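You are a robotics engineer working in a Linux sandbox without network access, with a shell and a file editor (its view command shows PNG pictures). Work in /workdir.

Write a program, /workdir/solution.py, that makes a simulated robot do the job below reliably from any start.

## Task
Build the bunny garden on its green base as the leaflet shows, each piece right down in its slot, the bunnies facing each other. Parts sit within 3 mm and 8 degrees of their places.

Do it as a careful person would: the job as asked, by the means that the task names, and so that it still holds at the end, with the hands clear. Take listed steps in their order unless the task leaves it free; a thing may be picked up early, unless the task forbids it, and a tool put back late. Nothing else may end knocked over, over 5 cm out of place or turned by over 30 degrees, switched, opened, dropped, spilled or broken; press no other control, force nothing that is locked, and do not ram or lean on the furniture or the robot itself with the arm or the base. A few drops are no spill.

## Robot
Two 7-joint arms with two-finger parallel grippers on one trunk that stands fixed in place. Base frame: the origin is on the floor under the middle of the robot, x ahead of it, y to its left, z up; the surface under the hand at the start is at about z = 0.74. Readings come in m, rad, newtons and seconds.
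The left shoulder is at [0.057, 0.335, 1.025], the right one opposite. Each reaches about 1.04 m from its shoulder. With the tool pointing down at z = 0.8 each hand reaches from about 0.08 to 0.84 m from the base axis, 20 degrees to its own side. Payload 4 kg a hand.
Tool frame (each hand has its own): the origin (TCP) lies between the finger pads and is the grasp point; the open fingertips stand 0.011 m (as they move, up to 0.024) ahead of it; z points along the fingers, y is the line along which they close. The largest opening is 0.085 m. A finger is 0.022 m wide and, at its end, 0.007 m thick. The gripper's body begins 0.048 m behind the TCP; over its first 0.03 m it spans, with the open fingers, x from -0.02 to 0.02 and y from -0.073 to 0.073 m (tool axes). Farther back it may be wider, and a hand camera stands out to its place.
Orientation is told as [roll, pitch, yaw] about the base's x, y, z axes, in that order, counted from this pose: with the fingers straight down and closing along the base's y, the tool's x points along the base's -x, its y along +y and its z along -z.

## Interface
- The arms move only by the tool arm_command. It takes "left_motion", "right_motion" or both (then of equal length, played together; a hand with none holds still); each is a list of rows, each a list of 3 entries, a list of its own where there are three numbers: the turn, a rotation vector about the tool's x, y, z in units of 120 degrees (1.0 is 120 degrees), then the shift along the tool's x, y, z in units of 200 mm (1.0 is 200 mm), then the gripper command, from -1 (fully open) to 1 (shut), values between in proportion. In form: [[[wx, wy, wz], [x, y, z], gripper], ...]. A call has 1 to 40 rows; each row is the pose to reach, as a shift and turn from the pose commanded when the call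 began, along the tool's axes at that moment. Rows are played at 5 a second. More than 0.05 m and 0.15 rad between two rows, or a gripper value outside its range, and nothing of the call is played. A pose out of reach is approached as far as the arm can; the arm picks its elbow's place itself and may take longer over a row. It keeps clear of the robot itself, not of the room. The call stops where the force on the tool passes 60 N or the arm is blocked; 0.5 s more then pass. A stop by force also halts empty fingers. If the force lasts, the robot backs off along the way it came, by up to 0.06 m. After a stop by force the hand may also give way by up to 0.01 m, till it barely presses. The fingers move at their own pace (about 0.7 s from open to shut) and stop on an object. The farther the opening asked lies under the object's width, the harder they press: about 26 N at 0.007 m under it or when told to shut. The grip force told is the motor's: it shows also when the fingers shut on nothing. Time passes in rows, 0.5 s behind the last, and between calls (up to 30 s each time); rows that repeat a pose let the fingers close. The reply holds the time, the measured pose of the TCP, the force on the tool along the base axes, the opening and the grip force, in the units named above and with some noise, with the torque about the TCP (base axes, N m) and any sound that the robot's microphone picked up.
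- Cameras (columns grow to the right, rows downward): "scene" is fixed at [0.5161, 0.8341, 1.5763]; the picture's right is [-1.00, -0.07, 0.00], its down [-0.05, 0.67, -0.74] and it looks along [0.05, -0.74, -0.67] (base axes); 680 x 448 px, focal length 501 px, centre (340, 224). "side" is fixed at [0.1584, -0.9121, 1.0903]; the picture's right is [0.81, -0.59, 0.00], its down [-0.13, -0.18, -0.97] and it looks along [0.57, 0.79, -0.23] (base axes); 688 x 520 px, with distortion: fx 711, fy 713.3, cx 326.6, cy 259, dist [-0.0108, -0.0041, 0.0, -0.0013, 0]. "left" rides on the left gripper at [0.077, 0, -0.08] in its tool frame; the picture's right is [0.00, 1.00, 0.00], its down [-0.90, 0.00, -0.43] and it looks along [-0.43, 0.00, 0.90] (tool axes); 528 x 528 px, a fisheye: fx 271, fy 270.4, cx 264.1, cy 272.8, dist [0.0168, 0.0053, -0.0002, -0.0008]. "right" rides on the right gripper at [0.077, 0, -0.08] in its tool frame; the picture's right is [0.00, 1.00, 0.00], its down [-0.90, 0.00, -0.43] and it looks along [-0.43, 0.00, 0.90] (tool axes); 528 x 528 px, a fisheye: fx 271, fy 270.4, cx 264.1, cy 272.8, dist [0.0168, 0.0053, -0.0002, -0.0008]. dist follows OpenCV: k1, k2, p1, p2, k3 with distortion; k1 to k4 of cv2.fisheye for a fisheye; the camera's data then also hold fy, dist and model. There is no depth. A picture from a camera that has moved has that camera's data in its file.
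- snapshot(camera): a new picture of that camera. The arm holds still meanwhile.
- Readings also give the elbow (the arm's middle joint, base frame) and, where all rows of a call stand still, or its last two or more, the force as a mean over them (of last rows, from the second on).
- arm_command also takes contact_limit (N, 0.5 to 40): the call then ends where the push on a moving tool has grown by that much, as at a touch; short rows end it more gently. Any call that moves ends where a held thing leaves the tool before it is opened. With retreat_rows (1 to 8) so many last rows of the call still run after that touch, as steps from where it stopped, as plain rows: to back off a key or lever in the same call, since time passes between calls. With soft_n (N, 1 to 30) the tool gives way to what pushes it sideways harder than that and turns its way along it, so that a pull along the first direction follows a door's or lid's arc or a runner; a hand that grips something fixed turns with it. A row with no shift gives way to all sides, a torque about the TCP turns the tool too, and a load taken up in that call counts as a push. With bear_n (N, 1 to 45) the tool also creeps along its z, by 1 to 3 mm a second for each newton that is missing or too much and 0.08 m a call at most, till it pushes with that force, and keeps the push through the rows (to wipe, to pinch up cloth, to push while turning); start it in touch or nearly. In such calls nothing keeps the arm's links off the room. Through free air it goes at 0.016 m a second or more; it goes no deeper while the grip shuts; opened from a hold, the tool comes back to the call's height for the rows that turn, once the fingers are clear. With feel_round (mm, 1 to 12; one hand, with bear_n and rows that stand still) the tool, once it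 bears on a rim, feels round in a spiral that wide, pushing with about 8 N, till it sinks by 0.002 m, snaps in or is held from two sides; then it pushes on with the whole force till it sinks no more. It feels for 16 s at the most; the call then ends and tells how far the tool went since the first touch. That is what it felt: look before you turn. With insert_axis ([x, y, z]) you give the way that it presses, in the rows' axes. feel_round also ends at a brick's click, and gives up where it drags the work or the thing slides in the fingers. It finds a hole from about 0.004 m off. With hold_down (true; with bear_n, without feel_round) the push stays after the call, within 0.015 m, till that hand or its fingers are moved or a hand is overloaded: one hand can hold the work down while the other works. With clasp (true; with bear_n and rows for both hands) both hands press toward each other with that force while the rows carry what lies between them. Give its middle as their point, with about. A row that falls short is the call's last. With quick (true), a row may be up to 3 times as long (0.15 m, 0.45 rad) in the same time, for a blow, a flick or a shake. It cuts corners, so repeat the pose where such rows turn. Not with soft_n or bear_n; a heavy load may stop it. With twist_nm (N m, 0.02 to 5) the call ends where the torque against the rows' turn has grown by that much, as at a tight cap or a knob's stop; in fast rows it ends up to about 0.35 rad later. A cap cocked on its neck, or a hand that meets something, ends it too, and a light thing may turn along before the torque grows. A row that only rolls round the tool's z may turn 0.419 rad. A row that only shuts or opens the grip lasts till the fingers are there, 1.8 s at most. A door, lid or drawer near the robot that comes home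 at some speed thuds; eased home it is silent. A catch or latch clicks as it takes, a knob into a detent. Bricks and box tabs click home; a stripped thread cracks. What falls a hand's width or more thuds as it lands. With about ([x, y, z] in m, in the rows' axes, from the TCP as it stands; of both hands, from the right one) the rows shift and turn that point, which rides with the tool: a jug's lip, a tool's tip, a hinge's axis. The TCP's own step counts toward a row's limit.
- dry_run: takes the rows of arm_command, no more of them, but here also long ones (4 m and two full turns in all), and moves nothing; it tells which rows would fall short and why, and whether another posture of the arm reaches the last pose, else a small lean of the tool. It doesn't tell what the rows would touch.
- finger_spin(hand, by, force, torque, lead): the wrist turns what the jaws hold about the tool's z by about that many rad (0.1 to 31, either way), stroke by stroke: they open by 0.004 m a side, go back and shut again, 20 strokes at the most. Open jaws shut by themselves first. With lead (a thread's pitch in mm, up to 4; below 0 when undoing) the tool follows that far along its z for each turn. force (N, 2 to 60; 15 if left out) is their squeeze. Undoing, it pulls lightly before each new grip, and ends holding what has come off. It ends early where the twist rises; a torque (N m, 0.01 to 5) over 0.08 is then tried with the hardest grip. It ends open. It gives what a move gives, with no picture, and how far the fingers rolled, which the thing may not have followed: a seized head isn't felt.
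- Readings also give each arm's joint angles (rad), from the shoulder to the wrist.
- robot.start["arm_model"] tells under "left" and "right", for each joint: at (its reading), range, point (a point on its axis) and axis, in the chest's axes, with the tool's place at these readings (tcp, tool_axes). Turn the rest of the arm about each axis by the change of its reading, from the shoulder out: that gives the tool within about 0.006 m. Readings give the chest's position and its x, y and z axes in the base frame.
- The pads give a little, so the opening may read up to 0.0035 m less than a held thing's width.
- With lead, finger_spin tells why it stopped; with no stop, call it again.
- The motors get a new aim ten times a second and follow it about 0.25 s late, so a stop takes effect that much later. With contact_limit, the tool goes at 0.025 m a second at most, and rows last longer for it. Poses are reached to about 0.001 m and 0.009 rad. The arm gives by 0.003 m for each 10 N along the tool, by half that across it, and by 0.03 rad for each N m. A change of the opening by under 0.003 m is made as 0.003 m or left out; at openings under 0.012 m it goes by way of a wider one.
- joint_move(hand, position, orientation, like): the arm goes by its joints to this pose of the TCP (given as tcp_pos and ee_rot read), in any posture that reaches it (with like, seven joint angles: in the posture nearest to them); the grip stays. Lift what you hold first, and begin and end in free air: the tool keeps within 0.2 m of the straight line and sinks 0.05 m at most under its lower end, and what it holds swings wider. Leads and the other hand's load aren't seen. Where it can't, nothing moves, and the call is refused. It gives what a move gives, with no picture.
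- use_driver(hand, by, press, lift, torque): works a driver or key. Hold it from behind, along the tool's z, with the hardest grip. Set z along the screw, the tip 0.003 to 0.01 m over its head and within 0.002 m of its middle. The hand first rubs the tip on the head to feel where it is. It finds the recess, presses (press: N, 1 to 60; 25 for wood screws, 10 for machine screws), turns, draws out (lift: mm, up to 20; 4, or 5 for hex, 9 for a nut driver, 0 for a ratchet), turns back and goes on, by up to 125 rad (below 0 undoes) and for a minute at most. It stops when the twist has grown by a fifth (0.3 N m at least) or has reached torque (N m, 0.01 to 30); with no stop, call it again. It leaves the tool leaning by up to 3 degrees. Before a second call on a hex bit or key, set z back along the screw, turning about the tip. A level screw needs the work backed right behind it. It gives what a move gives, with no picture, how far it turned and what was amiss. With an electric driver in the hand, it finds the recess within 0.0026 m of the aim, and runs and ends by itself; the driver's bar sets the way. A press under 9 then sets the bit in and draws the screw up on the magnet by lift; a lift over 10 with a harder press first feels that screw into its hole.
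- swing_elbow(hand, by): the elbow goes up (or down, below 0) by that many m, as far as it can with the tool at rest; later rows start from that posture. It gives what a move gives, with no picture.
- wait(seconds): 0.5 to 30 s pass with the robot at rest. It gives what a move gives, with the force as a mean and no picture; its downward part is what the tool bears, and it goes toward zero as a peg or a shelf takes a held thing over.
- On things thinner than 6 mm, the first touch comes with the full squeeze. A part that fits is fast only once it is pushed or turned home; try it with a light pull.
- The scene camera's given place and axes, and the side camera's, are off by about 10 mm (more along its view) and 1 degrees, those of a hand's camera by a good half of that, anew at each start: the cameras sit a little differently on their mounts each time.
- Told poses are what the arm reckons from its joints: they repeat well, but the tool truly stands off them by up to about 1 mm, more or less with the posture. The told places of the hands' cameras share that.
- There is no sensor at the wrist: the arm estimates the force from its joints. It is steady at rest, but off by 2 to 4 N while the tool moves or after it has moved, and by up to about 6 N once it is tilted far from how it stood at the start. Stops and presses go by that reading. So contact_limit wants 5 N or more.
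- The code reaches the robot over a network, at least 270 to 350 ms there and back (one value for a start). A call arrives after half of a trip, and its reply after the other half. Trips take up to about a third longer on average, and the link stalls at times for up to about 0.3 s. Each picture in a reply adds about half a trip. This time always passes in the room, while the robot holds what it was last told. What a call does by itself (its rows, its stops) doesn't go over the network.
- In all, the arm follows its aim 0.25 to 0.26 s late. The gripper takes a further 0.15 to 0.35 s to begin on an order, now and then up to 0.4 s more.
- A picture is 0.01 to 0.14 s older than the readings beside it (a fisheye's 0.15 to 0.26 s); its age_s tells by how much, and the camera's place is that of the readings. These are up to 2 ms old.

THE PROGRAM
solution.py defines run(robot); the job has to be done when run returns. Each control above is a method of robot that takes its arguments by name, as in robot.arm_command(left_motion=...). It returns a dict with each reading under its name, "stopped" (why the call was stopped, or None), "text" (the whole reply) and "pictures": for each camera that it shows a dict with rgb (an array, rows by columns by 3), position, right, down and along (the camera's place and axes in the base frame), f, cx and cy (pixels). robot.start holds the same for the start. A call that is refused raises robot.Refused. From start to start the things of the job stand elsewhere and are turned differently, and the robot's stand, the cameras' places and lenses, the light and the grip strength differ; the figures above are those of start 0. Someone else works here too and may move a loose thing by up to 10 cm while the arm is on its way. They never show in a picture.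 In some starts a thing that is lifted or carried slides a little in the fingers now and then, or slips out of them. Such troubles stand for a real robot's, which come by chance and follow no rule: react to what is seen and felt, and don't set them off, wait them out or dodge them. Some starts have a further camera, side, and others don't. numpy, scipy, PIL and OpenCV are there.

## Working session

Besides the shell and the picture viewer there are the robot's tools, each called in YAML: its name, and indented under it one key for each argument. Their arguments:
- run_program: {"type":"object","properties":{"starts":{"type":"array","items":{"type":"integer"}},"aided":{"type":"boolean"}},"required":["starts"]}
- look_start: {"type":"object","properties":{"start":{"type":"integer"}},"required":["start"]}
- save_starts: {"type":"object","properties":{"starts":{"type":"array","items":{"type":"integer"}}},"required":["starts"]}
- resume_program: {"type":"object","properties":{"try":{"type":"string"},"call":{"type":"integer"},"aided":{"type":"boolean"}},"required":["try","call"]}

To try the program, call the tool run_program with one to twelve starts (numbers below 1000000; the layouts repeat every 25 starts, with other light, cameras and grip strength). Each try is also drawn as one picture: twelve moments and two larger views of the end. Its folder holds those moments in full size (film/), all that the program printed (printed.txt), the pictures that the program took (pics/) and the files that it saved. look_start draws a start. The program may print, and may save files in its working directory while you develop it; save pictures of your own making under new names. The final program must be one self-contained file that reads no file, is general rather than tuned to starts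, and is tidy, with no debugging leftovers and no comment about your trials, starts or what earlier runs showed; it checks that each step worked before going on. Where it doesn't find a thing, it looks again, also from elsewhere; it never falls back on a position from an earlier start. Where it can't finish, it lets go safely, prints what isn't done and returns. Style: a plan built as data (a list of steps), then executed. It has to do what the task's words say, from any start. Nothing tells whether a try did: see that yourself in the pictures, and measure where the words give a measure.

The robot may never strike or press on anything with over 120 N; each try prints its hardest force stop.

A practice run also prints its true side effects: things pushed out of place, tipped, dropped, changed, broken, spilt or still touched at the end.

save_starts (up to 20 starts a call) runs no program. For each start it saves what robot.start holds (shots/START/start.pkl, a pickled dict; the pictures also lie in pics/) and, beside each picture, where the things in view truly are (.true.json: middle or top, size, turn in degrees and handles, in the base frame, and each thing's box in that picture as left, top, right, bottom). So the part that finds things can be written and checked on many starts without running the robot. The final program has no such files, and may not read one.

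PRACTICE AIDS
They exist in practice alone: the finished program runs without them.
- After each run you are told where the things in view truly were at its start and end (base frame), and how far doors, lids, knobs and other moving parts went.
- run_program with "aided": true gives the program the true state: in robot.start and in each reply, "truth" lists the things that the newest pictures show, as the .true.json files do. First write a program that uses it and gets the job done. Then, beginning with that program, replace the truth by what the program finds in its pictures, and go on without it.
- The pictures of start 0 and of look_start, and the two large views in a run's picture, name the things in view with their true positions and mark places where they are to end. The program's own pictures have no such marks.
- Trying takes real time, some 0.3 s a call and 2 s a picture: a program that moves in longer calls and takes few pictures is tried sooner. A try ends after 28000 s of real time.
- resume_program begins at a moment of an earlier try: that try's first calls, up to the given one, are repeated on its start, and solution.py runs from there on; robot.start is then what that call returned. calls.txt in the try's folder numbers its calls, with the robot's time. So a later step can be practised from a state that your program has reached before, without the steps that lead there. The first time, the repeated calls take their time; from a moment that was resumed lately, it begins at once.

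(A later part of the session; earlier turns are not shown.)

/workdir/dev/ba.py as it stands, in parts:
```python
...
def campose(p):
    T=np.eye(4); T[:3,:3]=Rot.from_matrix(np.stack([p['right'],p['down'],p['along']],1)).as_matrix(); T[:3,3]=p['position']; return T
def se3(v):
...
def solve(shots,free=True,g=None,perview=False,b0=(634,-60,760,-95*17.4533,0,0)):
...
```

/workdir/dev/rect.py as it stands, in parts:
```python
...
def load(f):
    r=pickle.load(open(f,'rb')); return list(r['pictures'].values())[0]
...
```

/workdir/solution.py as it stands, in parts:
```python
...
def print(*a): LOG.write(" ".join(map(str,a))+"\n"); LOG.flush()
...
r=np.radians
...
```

View /workdir/view/a.png

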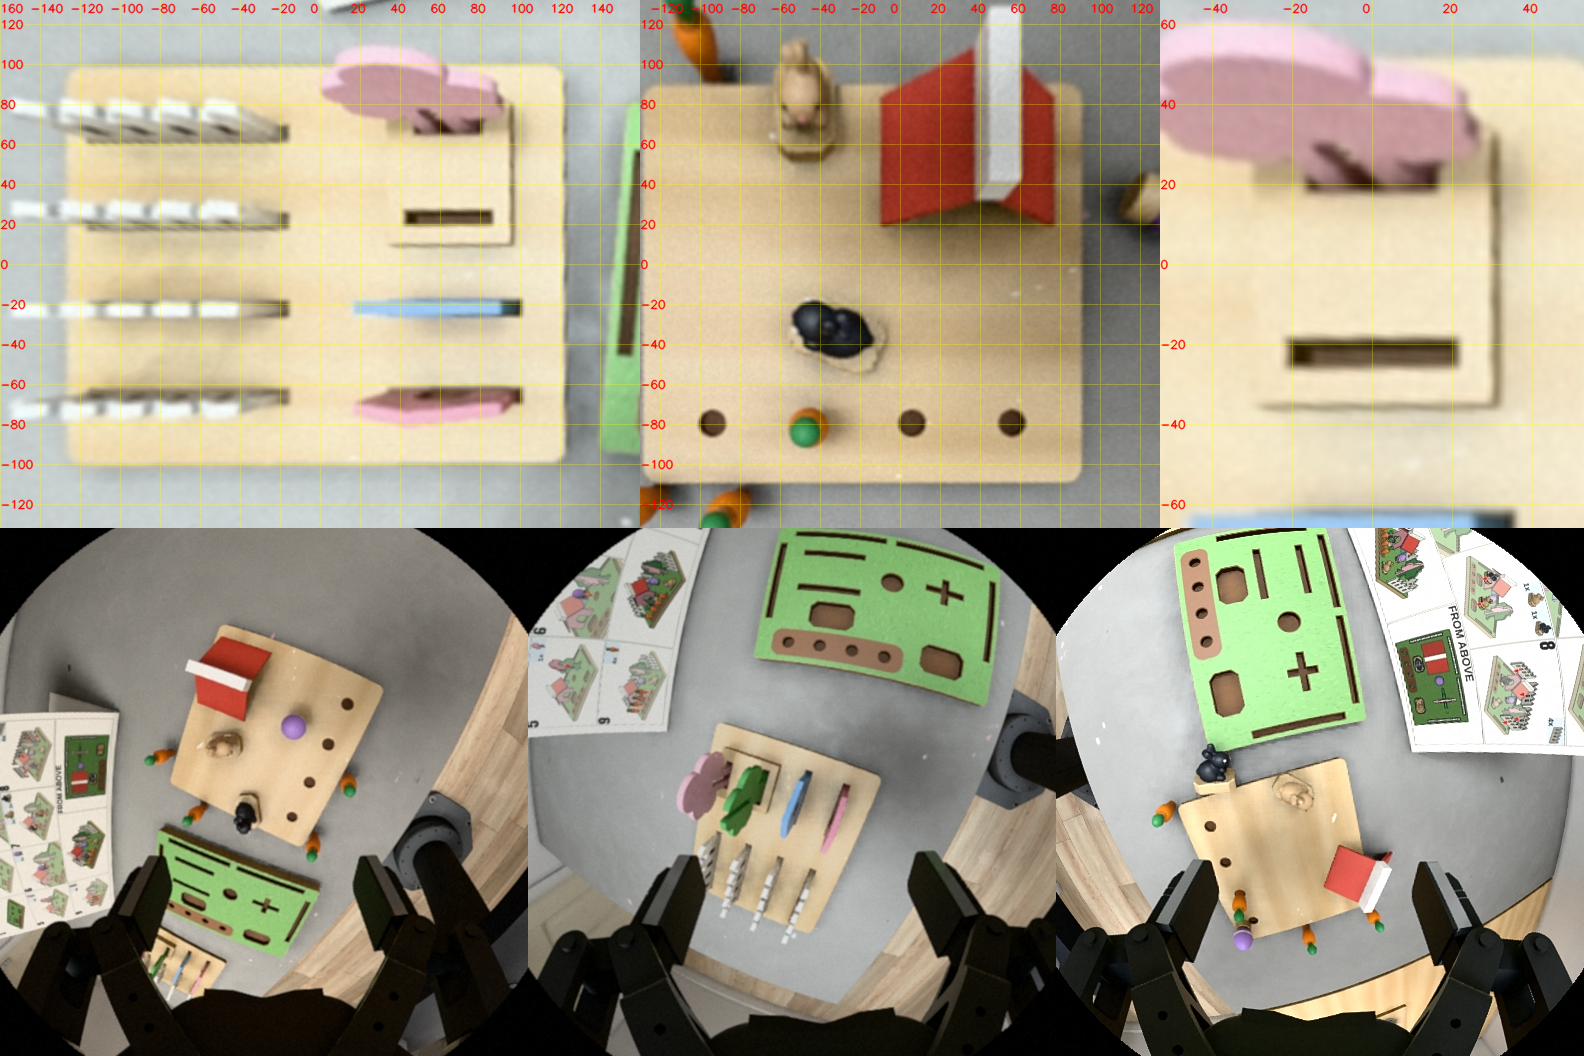

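```bash
cd /workdir; mkdir -p src; grep -n "^right 1 " runs/006_start1/log.txt | head -1 | sed 's/.*gap/gap/' | cut -c1-12
cat > src/1_geometry.py <<'E'
"""Builds the bunny garden on its green base, in the order of the leaflet.

The hand cameras are calibrated on the base, every thing is found by fitting its outline to
the pictures, and each piece is moved with a grasp that is planned for reach and clearance.
"""
from dataclasses import dataclass
from functools import cached_property, lru_cache

import cv2
import numpy as np
from scipy import ndimage
from scipy.optimize import least_squares
from scipy.spatial import ConvexHull, cKDTree
from scipy.spatial.transform import Rotation

MM = 0.001
DEG = np.pi / 180
X, Y, Z = np.eye(3)
TABLE_Z = 0.74


# ---------------------------------------------------------------- geometry

def unit(v):
    return v / np.maximum(np.linalg.norm(v, axis=-1, keepdims=True), 1e-12)


def dot(a, b):
    return (a * b).sum(-1)


def pose(position=(0, 0, 0), rotation=np.eye(3)):
    matrix = np.eye(4)
    matrix[:3, :3], matrix[:3, 3] = rotation, position
    return matrix


def spin(vector):
    return Rotation.from_rotvec(vector).as_matrix()


def spin_of(rotation):
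    return Rotation.from_matrix(rotation).as_rotvec()


def flat_pose(x, y, z, yaw=0.0):
    return pose((x, y, z), spin(Z * yaw))


def inverse(matrix):
    return pose(-matrix[:3, 3] @ matrix[:3, :3], matrix[:3, :3].T)


def carry(matrix, points):
    return points @ matrix[:3, :3].T + matrix[:3, 3]


def shifted(matrix, shift):
    return pose(matrix[:3, 3] + shift, matrix[:3, :3])


def turned(matrix, vector, about):
    """The pose after a turn (a rotation vector in the outer frame) about a point."""
    rotation = spin(vector)
    return pose(about + rotation @ (matrix[:3, 3] - about), rotation @ matrix[:3, :3])


def blend(a, b, share):
    turn = spin_of(b[:3, :3] @ a[:3, :3].T)
    return pose(a[:3, 3] + (b[:3, 3] - a[:3, 3]) * share, spin(turn * share) @ a[:3, :3])


def apart(a, b):
    """Distance and angle between two poses."""
    cosine = (np.trace(a[:3, :3].T @ b[:3, :3]) - 1) / 2
    return np.linalg.norm(a[:3, 3] - b[:3, 3]), np.arccos(np.clip(cosine, -1, 1))


def turn_between(a, b):
    """The smallest turn that takes one direction to another."""
    axis = np.cross(a, b)
    return unit(axis) * np.arctan2(np.linalg.norm(axis), a @ b)


def tilt_of(matrix):
    return np.arccos(np.clip(matrix[2, 2], -1, 1))


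def yaw_of(matrix):
    return np.arctan2(matrix[1, 0] - matrix[0, 1], matrix[0, 0] + matrix[1, 1])


def ramp(value, zero, one):
    return np.clip((value - zero) / (one - zero), 0, 1)

E
cat > src/2_shapes.py <<'E'

# ---------------------------------------------------------------- shapes (sizes in mm)

class Solid:
    """A convex lump of one colour."""

    def __init__(self, corners, colour):
        self.colour = colour
        self.hull = ConvexHull(np.array(corners, float) * MM)
        self.corners = self.hull.points[self.hull.vertices]
        self.planes = np.unique(self.hull.equations.round(6), axis=0).astype(np.float32)
        self.middle = (self.corners.min(0) + self.corners.max(0)) / 2
        self.radius = np.linalg.norm(self.corners - self.middle, axis=1).max()

    def outside(self, points):
        return (points @ self.planes[:, :3].T + self.planes[:, 3]).max(-1)

    def edges(self):
        """Each edge as its two ends and the normals of its two faces."""
        hull = self.hull
        for face, others in enumerate(hull.neighbors):
            for corner, other in enumerate(others):
                normals = hull.equations[[face, other], :3]
                if other > face and normals[0] @ normals[1] < 0.9999:
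                    yield (*hull.points[np.delete(hull.simplices[face], corner)], *normals)

    def skin(self, step):
        for a, b, c in self.hull.points[self.hull.simplices]:
            count = int(max(np.linalg.norm([b - a, c - a, c - b], axis=1)) / step) + 1
            u, v = np.mgrid[:count + 1, :count + 1].reshape(2, -1) / count
            yield (a + np.outer(u, b - a) + np.outer(v, c - a))[u + v < 1.001]

    def entry(self, origin, rays):
        """How far each ray goes until it meets the solid."""
        offset = self.middle - origin
        distance = np.full(len(rays), np.inf)
        near = rays @ offset > np.sqrt(max(offset @ offset - self.radius ** 2, 0))
        if near.any():
            slope = rays[near].astype(np.float32) @ self.planes[:, :3].T + 1e-12
            cross = -(self.planes[:, :3] @ origin + self.planes[:, 3]).astype(np.float32) / slope
            enter = np.where(slope < 0, cross, -np.inf).max(1)
            leave = np.where(slope > 0, cross, np.inf).min(1)
            distance[near] = np.where((enter < leave) & (enter > 0), enter, np.inf)
        return distance


class Shape:
    """Solids, and marks (outline, colour round it) on the level top of the first solid."""

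    def __init__(self, solids, marks=(), step=3.0):
        self.solids, self.marks, self.step = solids, marks, step * MM
        self.corners = np.vstack([solid.corners for solid in solids])
        self.middle = (self.corners.min(0) + self.corners.max(0)) / 2
        self.radius = np.linalg.norm(self.corners - self.middle, axis=1).max()

    def outside(self, points):
        return np.min([solid.outside(points) for solid in self.solids], axis=0)

    @cached_property
    def cloud(self):
        points = np.vstack([part for solid in self.solids for part in solid.skin(self.step * 0.7)])
        points = np.vstack([self.corners, points])
        points = points[self.outside(points) > -0.3 * MM]
        return points[np.unique(np.floor(points / (self.step * 0.8)), axis=0, return_index=True)[1]]

    @cached_property
    def edges(self):
        """Points along all edges: place, stretch, the normals of both faces, colour, is a mark."""
        lines = [(*edge, solid.colour, False) for solid in self.solids for edge in solid.edges()]
        top = self.solids[0].corners[:, 2].max()
        for outline, colour in self.marks:
            ring = np.c_[np.array(outline) * MM, np.full(len(outline), top)]
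            for a, b in zip(ring, np.roll(ring, -1, axis=0)):
                lines.append((a, b, Z, unit(np.cross(Z, b - a)), colour, True))
        rows = []
        for a, b, *rest in lines:
            count = int(np.linalg.norm(b - a) / self.step) + 1
            rows += [(a + (b - a) * (k + 0.5) / count, (b - a) / count, *rest) for k in range(count)]
        place, stretch, first, second, colour, mark = map(np.array, zip(*rows))
        bare = np.all([self.outside(place + 0.3 * MM * normal) > 0 for normal in (first, second)], axis=0)
        return [column[bare | mark] for column in (place, stretch, first, second, colour, mark)]


def circle(x, y, radius, count=20):
    angles = np.arange(count) * 2 * np.pi / count
    return np.c_[x + radius * np.cos(angles), y + radius * np.sin(angles)]


def oblong(x, y, length, width, cut=0.0):
    """A counter-clockwise rectangle, perhaps with its corners cut off."""
    a, b = length / 2, width / 2
    half = [(a, cut - b), (a, b - cut), (a - cut, b), (cut - a, b)] if cut else [(a, -b), (a, b)]
    return np.vstack([half, -np.array(half)]) + (x, y)


def prism(outline, low, high, colour):
    return Solid([(x, y, z) for x, y in outline for z in (low, high)], colour)


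def board(outline, colour, thickness=6):
    return Solid([(x, y, z) for x, z in outline for y in (-thickness / 2, thickness / 2)], colour)


def lathe(profile, colour):
    return Solid([(x, y, z) for radius, z in profile for x, y in circle(0, 0, radius * 1.01, 16)], colour)


def blob(middle, radii, colour):
    rings = [(x, y, np.sin(a)) for a in np.arange(-75, 76, 25) * DEG for x, y in circle(0, 0, np.cos(a), 12)]
    return Solid(np.array(rings) * radii * 1.02 + middle, colour)


def mirrored(outline):
    return [np.array(outline, float) * (side, 1) for side in (1, -1)]


def wall_shape(colour):
    return Shape([board(np.vstack(mirrored([(30.5, 0), (32, 1.5), (32, 52), (0, 80)])), colour)])


def fence_shape():
    picket = np.vstack(mirrored([(7, 10), (7, 48.5), (0, 58)]))
    outlines = [oblong(0, 9, 98, 18), oblong(0, 38, 96, 8)] + [picket + (x, 0) for x in range(-42, 43, 21)]
    return Shape([board(outline, 'white') for outline in outlines])


def tree_shape(colour, foot, joint):
    """A tree half; joint is the range of heights in which its two sides hang together."""
    crown = circle(0, 93.5, 19.5, 32)
    side = [[(3.9, 0), (foot - 1.5, 0), (foot, 1.5), (foot, 12), (12, 24), (3.9, 24)], oblong(7.95, 55, 8.1, 66),
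            circle(19.5, 57, 14, 24), np.maximum(circle(18.5, 74, 16, 24), (3.9, 0)),
            np.maximum(crown[crown[:, 0] > 3], (3.9, 0))]
    outlines = [half for outline in side for half in mirrored(outline)]
    return Shape([board(outline, colour) for outline in outlines + [oblong(0, np.mean(joint), 9, np.ptp(joint))]])


def roof_shape():
    slabs = [board(half, 'red', 66) for half in mirrored([(0, 0), (41, -36), (43, -33.7), (0, 4)])]
    blocks = [board(half, 'wood', 38) for half in mirrored([(9.5, -8), (23, -19.8), (20.4, -22.5), (7, -10.8)])]
    return Shape(slabs + [board(oblong(0, 9, 12, 18), 'white', 66)] + blocks)


def bunny_shape(colour):
    lumps = [((2.5, 0, 20.5), (14, 10.8, 11)), ((-9.5, 0, 33.5), (9, 8, 8)), ((-2.5, -2, 45), (3, 2.5, 6.5)),
             ((1.5, 2, 42), (5, 2.8, 3.2)), ((-7, 0, 16.5), (6, 9.5, 4.5))]
    return Shape([blob(*lump, colour) for lump in lumps] + [prism(oblong(0, 0, 44, 28, 6), 0, 12, 'wood')])


def carrot_shape():
    root = lathe([(5, 9.5), (7.6, 19), (9, 27), (9, 32), (8, 36), (5, 38.5)], 'orange')
    leaf = lathe([(2, 38), (4.6, 45), (5.3, 50), (4.6, 55), (2, 58.5)], 'green')
    return Shape([root, lathe([(4, 0), (5, 1), (5, 10)], 'orange'), leaf], step=2.5)


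def egg_shape():
    shell = lathe([(5, 11.5), (9.3, 15.5), (12, 21), (12.9, 27), (12.2, 33), (9.8, 39), (6.3, 43.3), (2, 45.5)], 'purple')
    return Shape([shell, lathe([(10, 0), (11, 1), (11, 12)], 'wood')], step=2.5)


def base_shape():
    slots = [oblong(x, 75, 100, 8) for x in (-55, 55)] + [oblong(x, 11, 8, 100) for x in (-116, 116)]
    slots += [oblong(-58, y, 66, 8) for y in (1, 47)] + [circle(6, 21, 12)]
    slots += [oblong(-50, -30, 46, 30, 6.6), oblong(68, -55, 46, 30, 6.6)]
    cross = np.array([(21, -4), (21, 4), (4, 4), (4, 16), (-4, 16), (-4, 4)])
    slots.append(np.vstack([cross, -cross]) + (62, 25))
    holes = [(circle(x, -65, 6, 12), 'soil') for x in (-90, -57, -24, 9)]
    lawn = prism(oblong(0, 0, 250, 170, 1.5), 19.9, 20, 'lawn')
    return Shape([lawn, prism(oblong(0, 0, 250, 170, 1.5), 0, 19.9, 'wood')], [(s, 'lawn') for s in slots] + holes, step=4)


SHAPES = {
    'door': wall_shape('pink'),
    'window': wall_shape('blue'),
    'roof': roof_shape(),
    'green tree': tree_shape('green', 20, (0, 57.5)),
    'pink tree': tree_shape('pink', 15, (58.5, 113)),
    'egg': egg_shape(),
    'black bunny': bunny_shape('black'),
    'beige bunny': bunny_shape('beige'),
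    'fence': fence_shape(),
    'carrot': carrot_shape(),
    'base': base_shape(),
    'rack': Shape([prism(oblong(0, 0, 250, 200, 5), 0, 9, 'wood'), prism(oblong(70, 44.5, 62, 71), 9, 18, 'wood')], step=5),
    'tray': Shape([prism(oblong(0, 0, 220, 200, 5), 0, 9, 'wood')], step=5),
    'leaflet': Shape([Solid([(x, y, z) for x, z in ((0, 0), (146, 258), (148, 257), (2, 0)) for y in (-210, 210)],
                            'paper')], step=8),
}
FLAT = ('door', 'window', 'green tree', 'pink tree', 'fence')
ROUND = ('carrot', 'egg')
BUNNIES = ('black bunny', 'beige bunny')
FIXTURES = ('base', 'rack', 'tray', 'leaflet')
BASE_HEIGHT, BOARD_HEIGHT, SLOT_DEPTH = 20 * MM, 9 * MM, 10 * MM
RACK_SLOTS = [(kind, flat_pose(70 * MM, y * MM, 2 * MM)) for kind, y in zip(FLAT, (-66, -22, 22, 66))]
RACK_SLOTS += [('fence', flat_pose(-64 * MM, y * MM, 2 * MM)) for y in (-66, -22, 22, 66)]


def fingertip(gap):
    """How far the fingertips stand ahead of the TCP at an opening."""
    return np.sqrt(0.0572 ** 2 - (gap / 2 - 0.0053) ** 2) - 0.0328


@lru_cache(maxsize=None)
def hand_shape(gap_mm):
    """The gripper with its wrist and camera, in the tool frame."""
    a, tip = gap_mm / 2, fingertip(gap_mm * MM) / MM
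    knuckle = (65 + a / 5, -67 - a * a / 90)
    fingers = [(11, [(a, tip), (a + 6.5, tip), (a + 6.5, tip - 38), (a, tip - 38)]),
               (11, [(a + 6, tip - 6.5), (a + 12, tip - 7), (a + 13, tip - 38), (a + 6, tip - 38)]),
               (14, [(a + 0.5, tip - 38), (a + 13, tip - 33), (a + 31, tip - 42), (a + 34, tip - 49), (a + 3, tip - 52)]),
               (19, [(a + 3, tip - 52), (a + 34, tip - 49), knuckle, (knuckle[0] - 8, knuckle[1] - 14), (10, -80), (9, -48)])]
    solids = [Solid([(x, y, z) for y, z in half for x in (-width, width)], 'hand')
              for width, outline in fingers for half in mirrored(outline)]
    solids += [Solid([(x, y, z) for y, z in np.vstack(mirrored([(24, -46), (43, -80), (40, -100)])) for x in (-20, 20)], 'hand'),
               prism(circle(0, 0, 40, 12), -200, -96, 'hand'), prism(circle(0, 0, 48, 12), -360, -200, 'hand'),
               prism(oblong(-43, 0, 28, 42), -123, -79, 'hand'), prism(oblong(56, 0, 52, 100), -166, -136, 'hand'),
               Solid([(x, y, z) for x, z in ((38, -127), (101, -103), (91, -79), (63, -92)) for y in (-17, 17)], 'hand')]
    return Shape(solids, step=6)


@dataclass(eq=False)
class Thing:
    kind: str
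    pose: np.ndarray
    shape: Shape = None

    def __post_init__(self):
        self.shape = self.shape or SHAPES[self.kind]

    @property
    def middle(self):
        return carry(self.pose, self.shape.middle)

E
cat > src/3_vision.py <<'E'

# ---------------------------------------------------------------- pictures

# Hue (degrees), saturation and brightness (the table's is 1): each rises over the first pair and falls over the second.
ANY = (-2, -1, 998, 999)
COLOURS = {
    'lawn': ((70, 85, 130, 145), (.10, .20, .75, .9), (.1, .2, 9, 10)),
    'green': ((80, 95, 160, 175), (.25, .42, 9, 10), (.05, .12, 9, 10)),
    'soil': ((2, 10, 30, 38), (.15, .25, .65, .8), (.3, .45, 9, 10)),
    'red': ((-22, -12, 12, 18), (.25, .42, 9, 10), (.1, .2, 9, 10)),
    'pink': ((-65, -48, -2, 10), (.05, .13, .7, .85), (.15, .3, 9, 10)),
    'blue': ((170, 185, 225, 240), (.12, .25, 9, 10), (.12, .25, 9, 10)),
    'purple': ((240, 255, 300, 315), (.08, .17, 9, 10), (.12, .25, 9, 10)),
    'orange': ((10, 18, 40, 48), (.55, .72, 9, 10), (.2, .4, 9, 10)),
    'wood': ((18, 28, 52, 66), (.08, .17, .8, .95), (.1, .25, 9, 10)),
    'beige': ((10, 20, 40, 50), (.10, .2, .68, .82), (.15, .3, 9, 10)),
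    'black': (ANY, ANY, (-2, -1, .38, .62)),
    'white': (ANY, (-2, -1, .17, .3), (.3, .5, 9, 10)),
    'paper': (ANY, (-2, -1, .1, .2), (.95, 1.15, 9, 10)),
    'table': (ANY, (-2, -1, .1, .17), (.45, .6, 9, 10)),
}
ALIKE = {'wood': ('beige',), 'beige': ('wood',), 'white': ('paper', 'table'), 'green': ('lawn',), 'lawn': ('green',)}


def look_up(image, pixels):
    grid = pixels.reshape(-1, pixels.shape[-2], 2).astype(np.float32)
    values = cv2.remap(image, grid, None, cv2.INTER_LINEAR, borderMode=cv2.BORDER_REPLICATE)
    return values.reshape(pixels.shape[:-1] + image.shape[2:])


class Shot:
    """A picture of a hand camera; mount is the true camera's pose in the frame of the told one."""

    def __init__(self, picture, tool, gap, mount):
        self.lens = picture
        axes = np.stack([picture['right'], picture['down'], picture['along']], axis=1)
        self.told = pose(picture['position'], Rotation.from_matrix(axes).as_matrix())
        self.tool, self.camera = tool, self.told @ mount
        self.hand = Thing('hand', tool, Shape(hand_shape(round(gap / MM)).solids[:9]))
        self.maps = {}
        rgb = np.asarray(picture['rgb'], np.float32)
        self.image = cv2.GaussianBlur(rgb / self.table_colour(rgb), (0, 0), 0.6)

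    def table_colour(self, rgb):
        grid = np.mgrid[0.5:0.85:0.01, -0.55:0.55:0.01, TABLE_Z:TABLE_Z + 0.5].reshape(3, -1).T
        pixels = self.project(grid)
        colours = look_up(rgb, pixels)[self.in_view(pixels)]
        grey = colours[(np.ptp(colours, axis=1) < 0.18 * colours.max(1)) & (colours.min(1) > 60) & (colours.max(1) < 250)]
        return np.median(grey, axis=0) if len(grey) > 40 else np.float32([160, 160, 160])

    def project(self, points):
        local = (points - self.camera[:3, 3]) @ self.camera[:3, :3]
        across = np.maximum(np.hypot(local[..., 0], local[..., 1]), 1e-9)
        angle = np.minimum(np.arctan2(across, local[..., 2]), 1.5)
        scale = angle * np.polyval([*self.lens['dist'][::-1], 1], angle ** 2) / across
        return local[..., :2] * scale[..., None] * (self.lens['f'], self.lens['fy']) + (self.lens['cx'], self.lens['cy'])

    def gradient(self, points):
        """Pixels per metre that the points move along each axis."""
        return (self.project(points[..., None, :] + np.eye(3) * 1e-5) - self.project(points)[..., None, :]) / 1e-5

    def in_view(self, pixels):
        rows, columns = self.lens['rgb'].shape[:2]
        radius = np.hypot(pixels[..., 0] - self.lens['cx'], pixels[..., 1] - self.lens['cy'])
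        return (radius < 1.07 * self.lens['f']) & np.all((pixels > 4) & (pixels < (columns - 5, rows - 5)), axis=-1)

    def likeness(self, colour):
        """How well each pixel fits a colour, from 0 to 1."""
        if colour not in self.maps:
            hue, saturation, value = cv2.split(cv2.cvtColor(self.image, cv2.COLOR_RGB2HSV))
            windows = COLOURS[colour]
            if windows[0] != ANY:
                middle = np.mean(windows[0])
                hue = (hue - middle + 180) % 360 + middle - 180
            fits = [ramp(v, a, b) * ramp(v, d, c) for v, (a, b, c, d) in zip((hue, saturation, value), windows)]
            self.maps[colour] = np.prod(fits, axis=0).astype(np.float32)
        return self.maps[colour]

    def cast(self, points, things):
        """Along the line of sight to each point: how much nearer the first thing is, and its colour."""
        origin = self.camera[:3, 3]
        rays = unit(points - origin)
        nearest, colours = np.full(len(rays), 9.0), np.full(len(rays), 'table', 'U6')
        for thing in things:
            offset = thing.middle - origin
            near = np.flatnonzero(rays @ offset > np.sqrt(max(offset @ offset - thing.shape.radius ** 2, 0)))
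            local = carry(inverse(thing.pose), origin), rays[near] @ thing.pose[:3, :3]
            for solid in thing.shape.solids if len(near) else ():
                distance = solid.entry(*local)
                first = distance < nearest[near]
                nearest[near[first]], colours[near[first]] = distance[first], solid.colour
        return np.linalg.norm(points - origin, axis=1) - nearest, colours

    def sees(self, points, others=()):
        return self.in_view(self.project(points)) & (self.cast(points, [self.hand, *others])[0] < 2 * MM)


class Outline:
    """The edges of a thing that a shot should show, as points with outward normals."""

    def __init__(self, shot, thing, others):
        place, stretch, first, second, colour, mark = thing.shape.edges
        sight = unit(carry(inverse(thing.pose), shot.camera[:3, 3]) - place)
        facing = np.stack([dot(first, sight), dot(second, sight)])
        rim = ~mark & (facing[0] * facing[1] < 0)
        crease = ~mark & (facing.min(0) > 0.15) & (dot(first, second) < 0.3)
        keep = rim | crease | mark & (facing[0] > 0.2)
        across = np.cross(stretch, sight)[keep]
        outward = unit(across) * np.sign(dot(across, np.where(mark[:, None], second, first + second)[keep]))[:, None]
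        points, outward = carry(thing.pose, place[keep]), outward @ thing.pose[:3, :3].T
        pixel = np.linalg.norm(points - shot.camera[:3, 3], axis=1) / shot.lens['f']
        nudge = outward * pixel[:, None]
        probes = np.vstack([points, points - 1.5 * nudge, points + 1.5 * nudge, points - 4 * nudge, points + 4 * nudge])
        cover, seen = (part.reshape(5, -1) for part in shot.cast(probes, [shot.hand, thing, *others]))
        colour, rim, mark = colour[keep], rim[keep], mark[keep]
        clear = (cover[0] < 1.5 * MM) & ~((seen == 'hand') & (cover > 0)).any(0) & shot.in_view(shot.project(points))
        clear &= mark | (seen[1] == colour) & ~(rim & (seen[2] == colour) & (cover[2] > -4 * MM))
        clear &= ~((colour == 'black') & (seen[2] == 'hand'))
        alike = np.array([out == own or out in ALIKE.get(own, ()) for own, out in zip(colour, seen[2])], bool)
        self.shot, self.points, self.colours = shot, points[clear], colour[clear]
        self.distinct = (mark | ~alike)[clear]
        self.weights = (np.linalg.norm(across, axis=1) / pixel * np.where(rim | mark, 1, 0.5))[clear]
        self.pixels, self.slopes = shot.project(self.points), shot.gradient(self.points)
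        self.normals = unit(np.einsum('ni,nij->nj', outward[clear], self.slopes))

    def evidence(self, pixels, width):
        """How much the picture looks like these edges at the pixels (places by points by 2), from 0 to 1."""
        inner, outer = pixels - width * self.normals, pixels + width * self.normals
        step = np.linalg.norm(look_up(self.shot.image, outer) - look_up(self.shot.image, inner), axis=-1)
        score = step ** 2 / (step ** 2 + 0.12 ** 2)
        for colour in np.unique(self.colours):
            chosen, likeness = self.colours == colour, self.shot.likeness(colour)
            score[:, chosen] *= look_up(likeness, inner[:, chosen]) * (
                1 - 0.85 * self.distinct[chosen] * look_up(likeness, outer[:, chosen]))
        return score

    def offsets(self, span):
        """How far out along its normal each edge is found, in pixels, and how clearly."""
        steps = np.arange(-span, span + 0.1, 0.5)
        pixels = self.pixels + steps[:, None, None] * self.normals
        slope = np.linalg.norm(look_up(self.shot.image, pixels + 0.7 * self.normals)
                               - look_up(self.shot.image, pixels - 0.7 * self.normals), axis=-1)
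        peak = (slope[1:-1] >= slope[:-2]) & (slope[1:-1] > slope[2:])
        clarity = (self.evidence(pixels, 1.8) * ramp(slope, 0.02, 0.08))[1:-1] * peak
        best = (clarity * np.exp(-(steps[1:-1, None] / span) ** 2)).argmax(0)
        column = np.arange(len(best))
        before, at, after = (slope[best + k, column] for k in range(3))
        fine = np.clip(0.25 * (before - after) / np.minimum(before - 2 * at + after, -1e-6), -0.25, 0.25)
        return steps[best + 1] + fine, clarity[best, column]


@dataclass
class Fit:
    pose: np.ndarray
    support: float
    length: float
    information: np.ndarray


def outlines_of(thing, shots, others):
    others = [other for other in others if other is not thing]
    outlines = [Outline(shot, thing, others) for shot in shots]
    return [outline for outline in outlines if len(outline.points) > 3]


def belief(shift, turn, axes=np.eye(3)):
    """The information matrix for these spreads (mm, degrees) along and about the axes."""
    spread = np.r_[np.ones(3) * shift * MM, np.ones(3) * turn * DEG]
    frame = np.kron(np.eye(2), axes)
    return frame @ np.diag(spread ** -2.0) @ frame.T


def refine(thing, shots, others, prior, spans=(6, 3, 2), anchor=None):
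    """Fits the thing's pose to the edges in the shots; the prior holds it to the anchor pose."""
    trial = Thing(thing.kind, thing.pose, thing.shape)
    anchor = Thing(thing.kind, thing.pose if anchor is None else anchor, thing.shape)
    others = [other for other in others if other is not thing]
    for span in spans:
        outlines = outlines_of(trial, shots, others)
        if not outlines:
            return Fit(trial.pose, 0.0, 0.0, prior)
        found, clarity = np.hstack([outline.offsets(span) for outline in outlines])
        weights = np.hstack([outline.weights for outline in outlines])
        pull = np.vstack([np.einsum('nij,nj->ni', outline.slopes, outline.normals) for outline in outlines])
        rows = np.c_[pull, np.cross(np.vstack([outline.points for outline in outlines]) - trial.middle, pull)]
        drift = np.r_[trial.middle - anchor.middle, spin_of(trial.pose[:3, :3] @ anchor.pose[:3, :3].T)]
        step = np.zeros(6)
        for scale in np.geomspace(span / 2, max(span / 6, 0.45), 5):
            trust = 0.5 * weights * clarity / (1 + ((found - rows @ step) / scale) ** 2) ** 2
            information = rows.T * trust @ rows + prior
            step = np.linalg.solve(information, rows.T @ (trust * found) - prior @ drift)
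        trial.pose = shifted(turned(trial.pose, step[3:], trial.middle), step[:3])
    support = weights @ (clarity * np.exp(-((found - rows @ step) / 1.3) ** 2)) / weights.sum()
    return Fit(trial.pose, support, weights.sum(), information)


def shift_grid(level, upward, step):
    axes = [np.arange(-round(span / step), round(span / step) + 1) * step * MM for span in (level, level, upward)]
    return np.stack(np.meshgrid(*axes), axis=-1).reshape(-1, 3)


def search(kind, poses, shifts, shots, others, width=2.2):
    """For each pose the shift at which the thing's outline fits best; the best first."""
    ranked = []
    for start in poses:
        total, length = np.zeros(len(shifts)), 20.0
        for outline in outlines_of(Thing(kind, start), shots, others):
            pixels = outline.pixels + (shifts @ outline.slopes).swapaxes(0, 1)
            total += outline.evidence(pixels, width) @ outline.weights
            length += outline.weights.sum()
        ranked.append((total.max() / length, shifted(start, shifts[total.argmax()])))
    return sorted(ranked, key=lambda entry: -entry[0])

E
cat > dev/env.py <<'E'
import glob,pickle,json,sys,time,os
os.environ.setdefault('OMP_NUM_THREADS','1'); os.environ.setdefault('OPENBLAS_NUM_THREADS','1')
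for f in sorted(glob.glob('/workdir/src/[0-9]*.py')): exec(compile(open(f).read(),f,'exec'))
np.set_printoptions(precision=3,suppress=True,linewidth=170)
def oldshot(p,mount=np.eye(4)):
    h=p['cam']; r=p['read']
    T=pose(r[h+'_tcp_pos'],Rotation.from_euler('xyz',r[h+'_ee_rot']).as_matrix()@np.diag([-1.,1,-1]))
    s=Shot(p,T,r[h+'_finger_gap'],mount); s.side=h; return s
NAMES={'garden base':'base','picket fence':'fence','hutch door wall':'door','hutch window wall':'window','hutch roof':'roof','green tree half':'green tree','pink tree half':'pink tree','wooden carrot':'carrot','black garden bunny':'black bunny','beige garden bunny':'beige bunny'}
def truth(s):
    th={}
    for f in sorted(glob.glob(f'/workdir/shots/{s%25}/pics/*.true.json')):
        for t in json.load(open(f))['things']: th[(t['name'],tuple(t['centre']))]=t
    out=[]
    for t in th.values():
        k=NAMES[t['name']]; R=spin(Z*t['yaw']*DEG)@spin((Y if k in('carrot','roof') else X)*t['tilt']*DEG)
        o=Thing(k,pose(np.array(t['centre'])-R@SHAPES[k].middle,R)); o.tilt=t['tilt']; out.append(o)
    return out
def overlay(shot,things,others=None,centre=None,half=None,size=400):
    rgb=np.asarray(shot.lens['rgb']); rgb=(255*(rgb/255.)**.8).astype(np.uint8)
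    c=np.array([264,264.]) if centre is None else shot.project(np.array(centre))
    hp=264 if half is None else half/np.linalg.norm(np.array(centre)-shot.camera[:3,3])*271
    k=size/2/hp; M=np.array([[k,0,size/2-k*c[0]],[0,k,size/2-k*c[1]]]); im=cv2.warpAffine(rgb,M,(size,size),flags=cv2.INTER_CUBIC)
    for t in things:
        for o in outlines_of(t,[shot],things if others is None else others):
            d,cl=o.offsets(2)
            for p,q,dd in zip(o.pixels,cl,d):
                u=M@np.r_[p,1]; cv2.circle(im,(int(u[0]*16),int(u[1]*16)),16,(0,255,255) if q>.4 and abs(dd)<1.2 else (255,0,0),-1,cv2.LINE_AA,4)
    return im
def sheet(ims,n,f='/workdir/view/a.png'):
    ims=list(ims)
    while len(ims)%n: ims.append(ims[0]*0)
    cv2.imwrite(f,np.vstack([np.hstack(ims[i:i+n]) for i in range(0,len(ims),n)])[...,::-1])
E
cat > dev/t1.py <<'E'
exec(open('/workdir/dev/env.py').read())
CAL=pickle.load(open('dev/cal1.pkl','rb'))
S=pickle.load(open('runs/006_start1/shots.pkl','rb')); S5=pickle.load(open('runs/005_start1/shots.pkl','rb'))
shots=[oldshot(p,CAL[p['cam']]) for p in [S[k] for k in('t1','t2','t3','t4','door_pre','door_own')]+[S5[k] for k in ('rb0','rb3','rb8','lb0','lb2','lb5')]]
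th=truth(1)+[Thing('egg',pose([.6932,-.4696,.752],spin(Z*257*DEG)@spin(Y*88*DEG))),Thing('tray',flat_pose(.65,-.34,.74,-90*DEG)),Thing('rack',flat_pose(.651,.214,.74,-90*DEG))]
ims=[]
for t in th:
    t0=time.time(); p0=t.pose; f=refine(t,shots,th,belief(3,5)); t.pose=f.pose
    print(t.kind,(f.pose[:3,3]-p0[:3,3])/MM,spin_of(f.pose[:3,:3]@p0[:3,:3].T)/DEG,round(f.support,2),round(f.length),round(time.time()-t0,2))
for k,i in [('egg',3),('black bunny',0),('black bunny',2),('beige bunny',1),('beige bunny',2),('roof',3),('roof',0),('carrot',1),('pink tree',4),('fence',5)]:
    t=[t for t in th if t.kind==k][-1]; ims.append(overlay(shots[i],[t],th,t.middle,t.shape.radius*1.15,360))
sheet(ims,5)
E
python3 dev/t1.py
```

```text
gap 0.012 No
base [ 0.954 -0.474 -0.756] [-0.096  0.247  0.088] 0.72 22259 0.39
fence [-1.253 -0.409  0.35 ] [-0.021  0.367  0.602] 0.46 627 0.14
fence [-0.104 -2.422  1.105] [-2.959 -0.736 -0.261] 0.45 527 0.15
fence [ 0.271  0.175 -0.619] [-0.025 -0.878 -0.132] 0.47 660 0.15
fence [ 0.224  0.868 -1.017] [-0.724 -0.68  -0.249] 0.48 529 0.14
door [-0.871  0.029 -0.386] [-0.047  0.39   0.248] 0.46 548 0.1
window [-0.178  0.885 -1.137] [-0.002 -0.399 -0.08 ] 0.63 721 0.1
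roof [ 0.38  -0.424 -0.64 ] [-0.225 -0.409 -0.107] 0.59 3330 0.18
green tree [ 0.26  -0.029 -0.593] [-0.503 -0.543  0.086] 0.58 1727 0.22
pink tree [ 0.082  0.067 -0.28 ] [-0.473 -0.53   0.083] 0.36 1500 0.17
carrot [ 0.983 -0.564 -0.135] [ 0.224 -0.301  1.234] 0.62 646 0.13
carrot [ 1.372 -0.274  0.202] [ 0.802 -0.735  0.031] 0.66 651 0.06
carrot [ 0.855 -0.847 -0.459] [0.213 0.221 0.931] 0.66 614 0.07
carrot [ 0.602  0.353 -0.174] [-0.009  0.078 -0.81 ] 0.62 897 0.07
black bunny [ 1.184  0.015 -0.196] [ 0.539 -0.488 -0.047] 0.45 1671 0.17
beige bunny [-0.611 -0.082 -0.368] [-0.406  1.294  0.787] 0.44 1874 0.17
egg [ 0.228 -5.165 -0.983] [-0.507  0.542 -6.362] 0.47 691 0.11
tray [-0.029 -1.541 -0.647] [0.136 0.007 0.031] 0.68 4667 0.1
rack [-0.473  0.045 -0.798] [-0.258 -0.002  0.149] 0.7 3243 0.16
```

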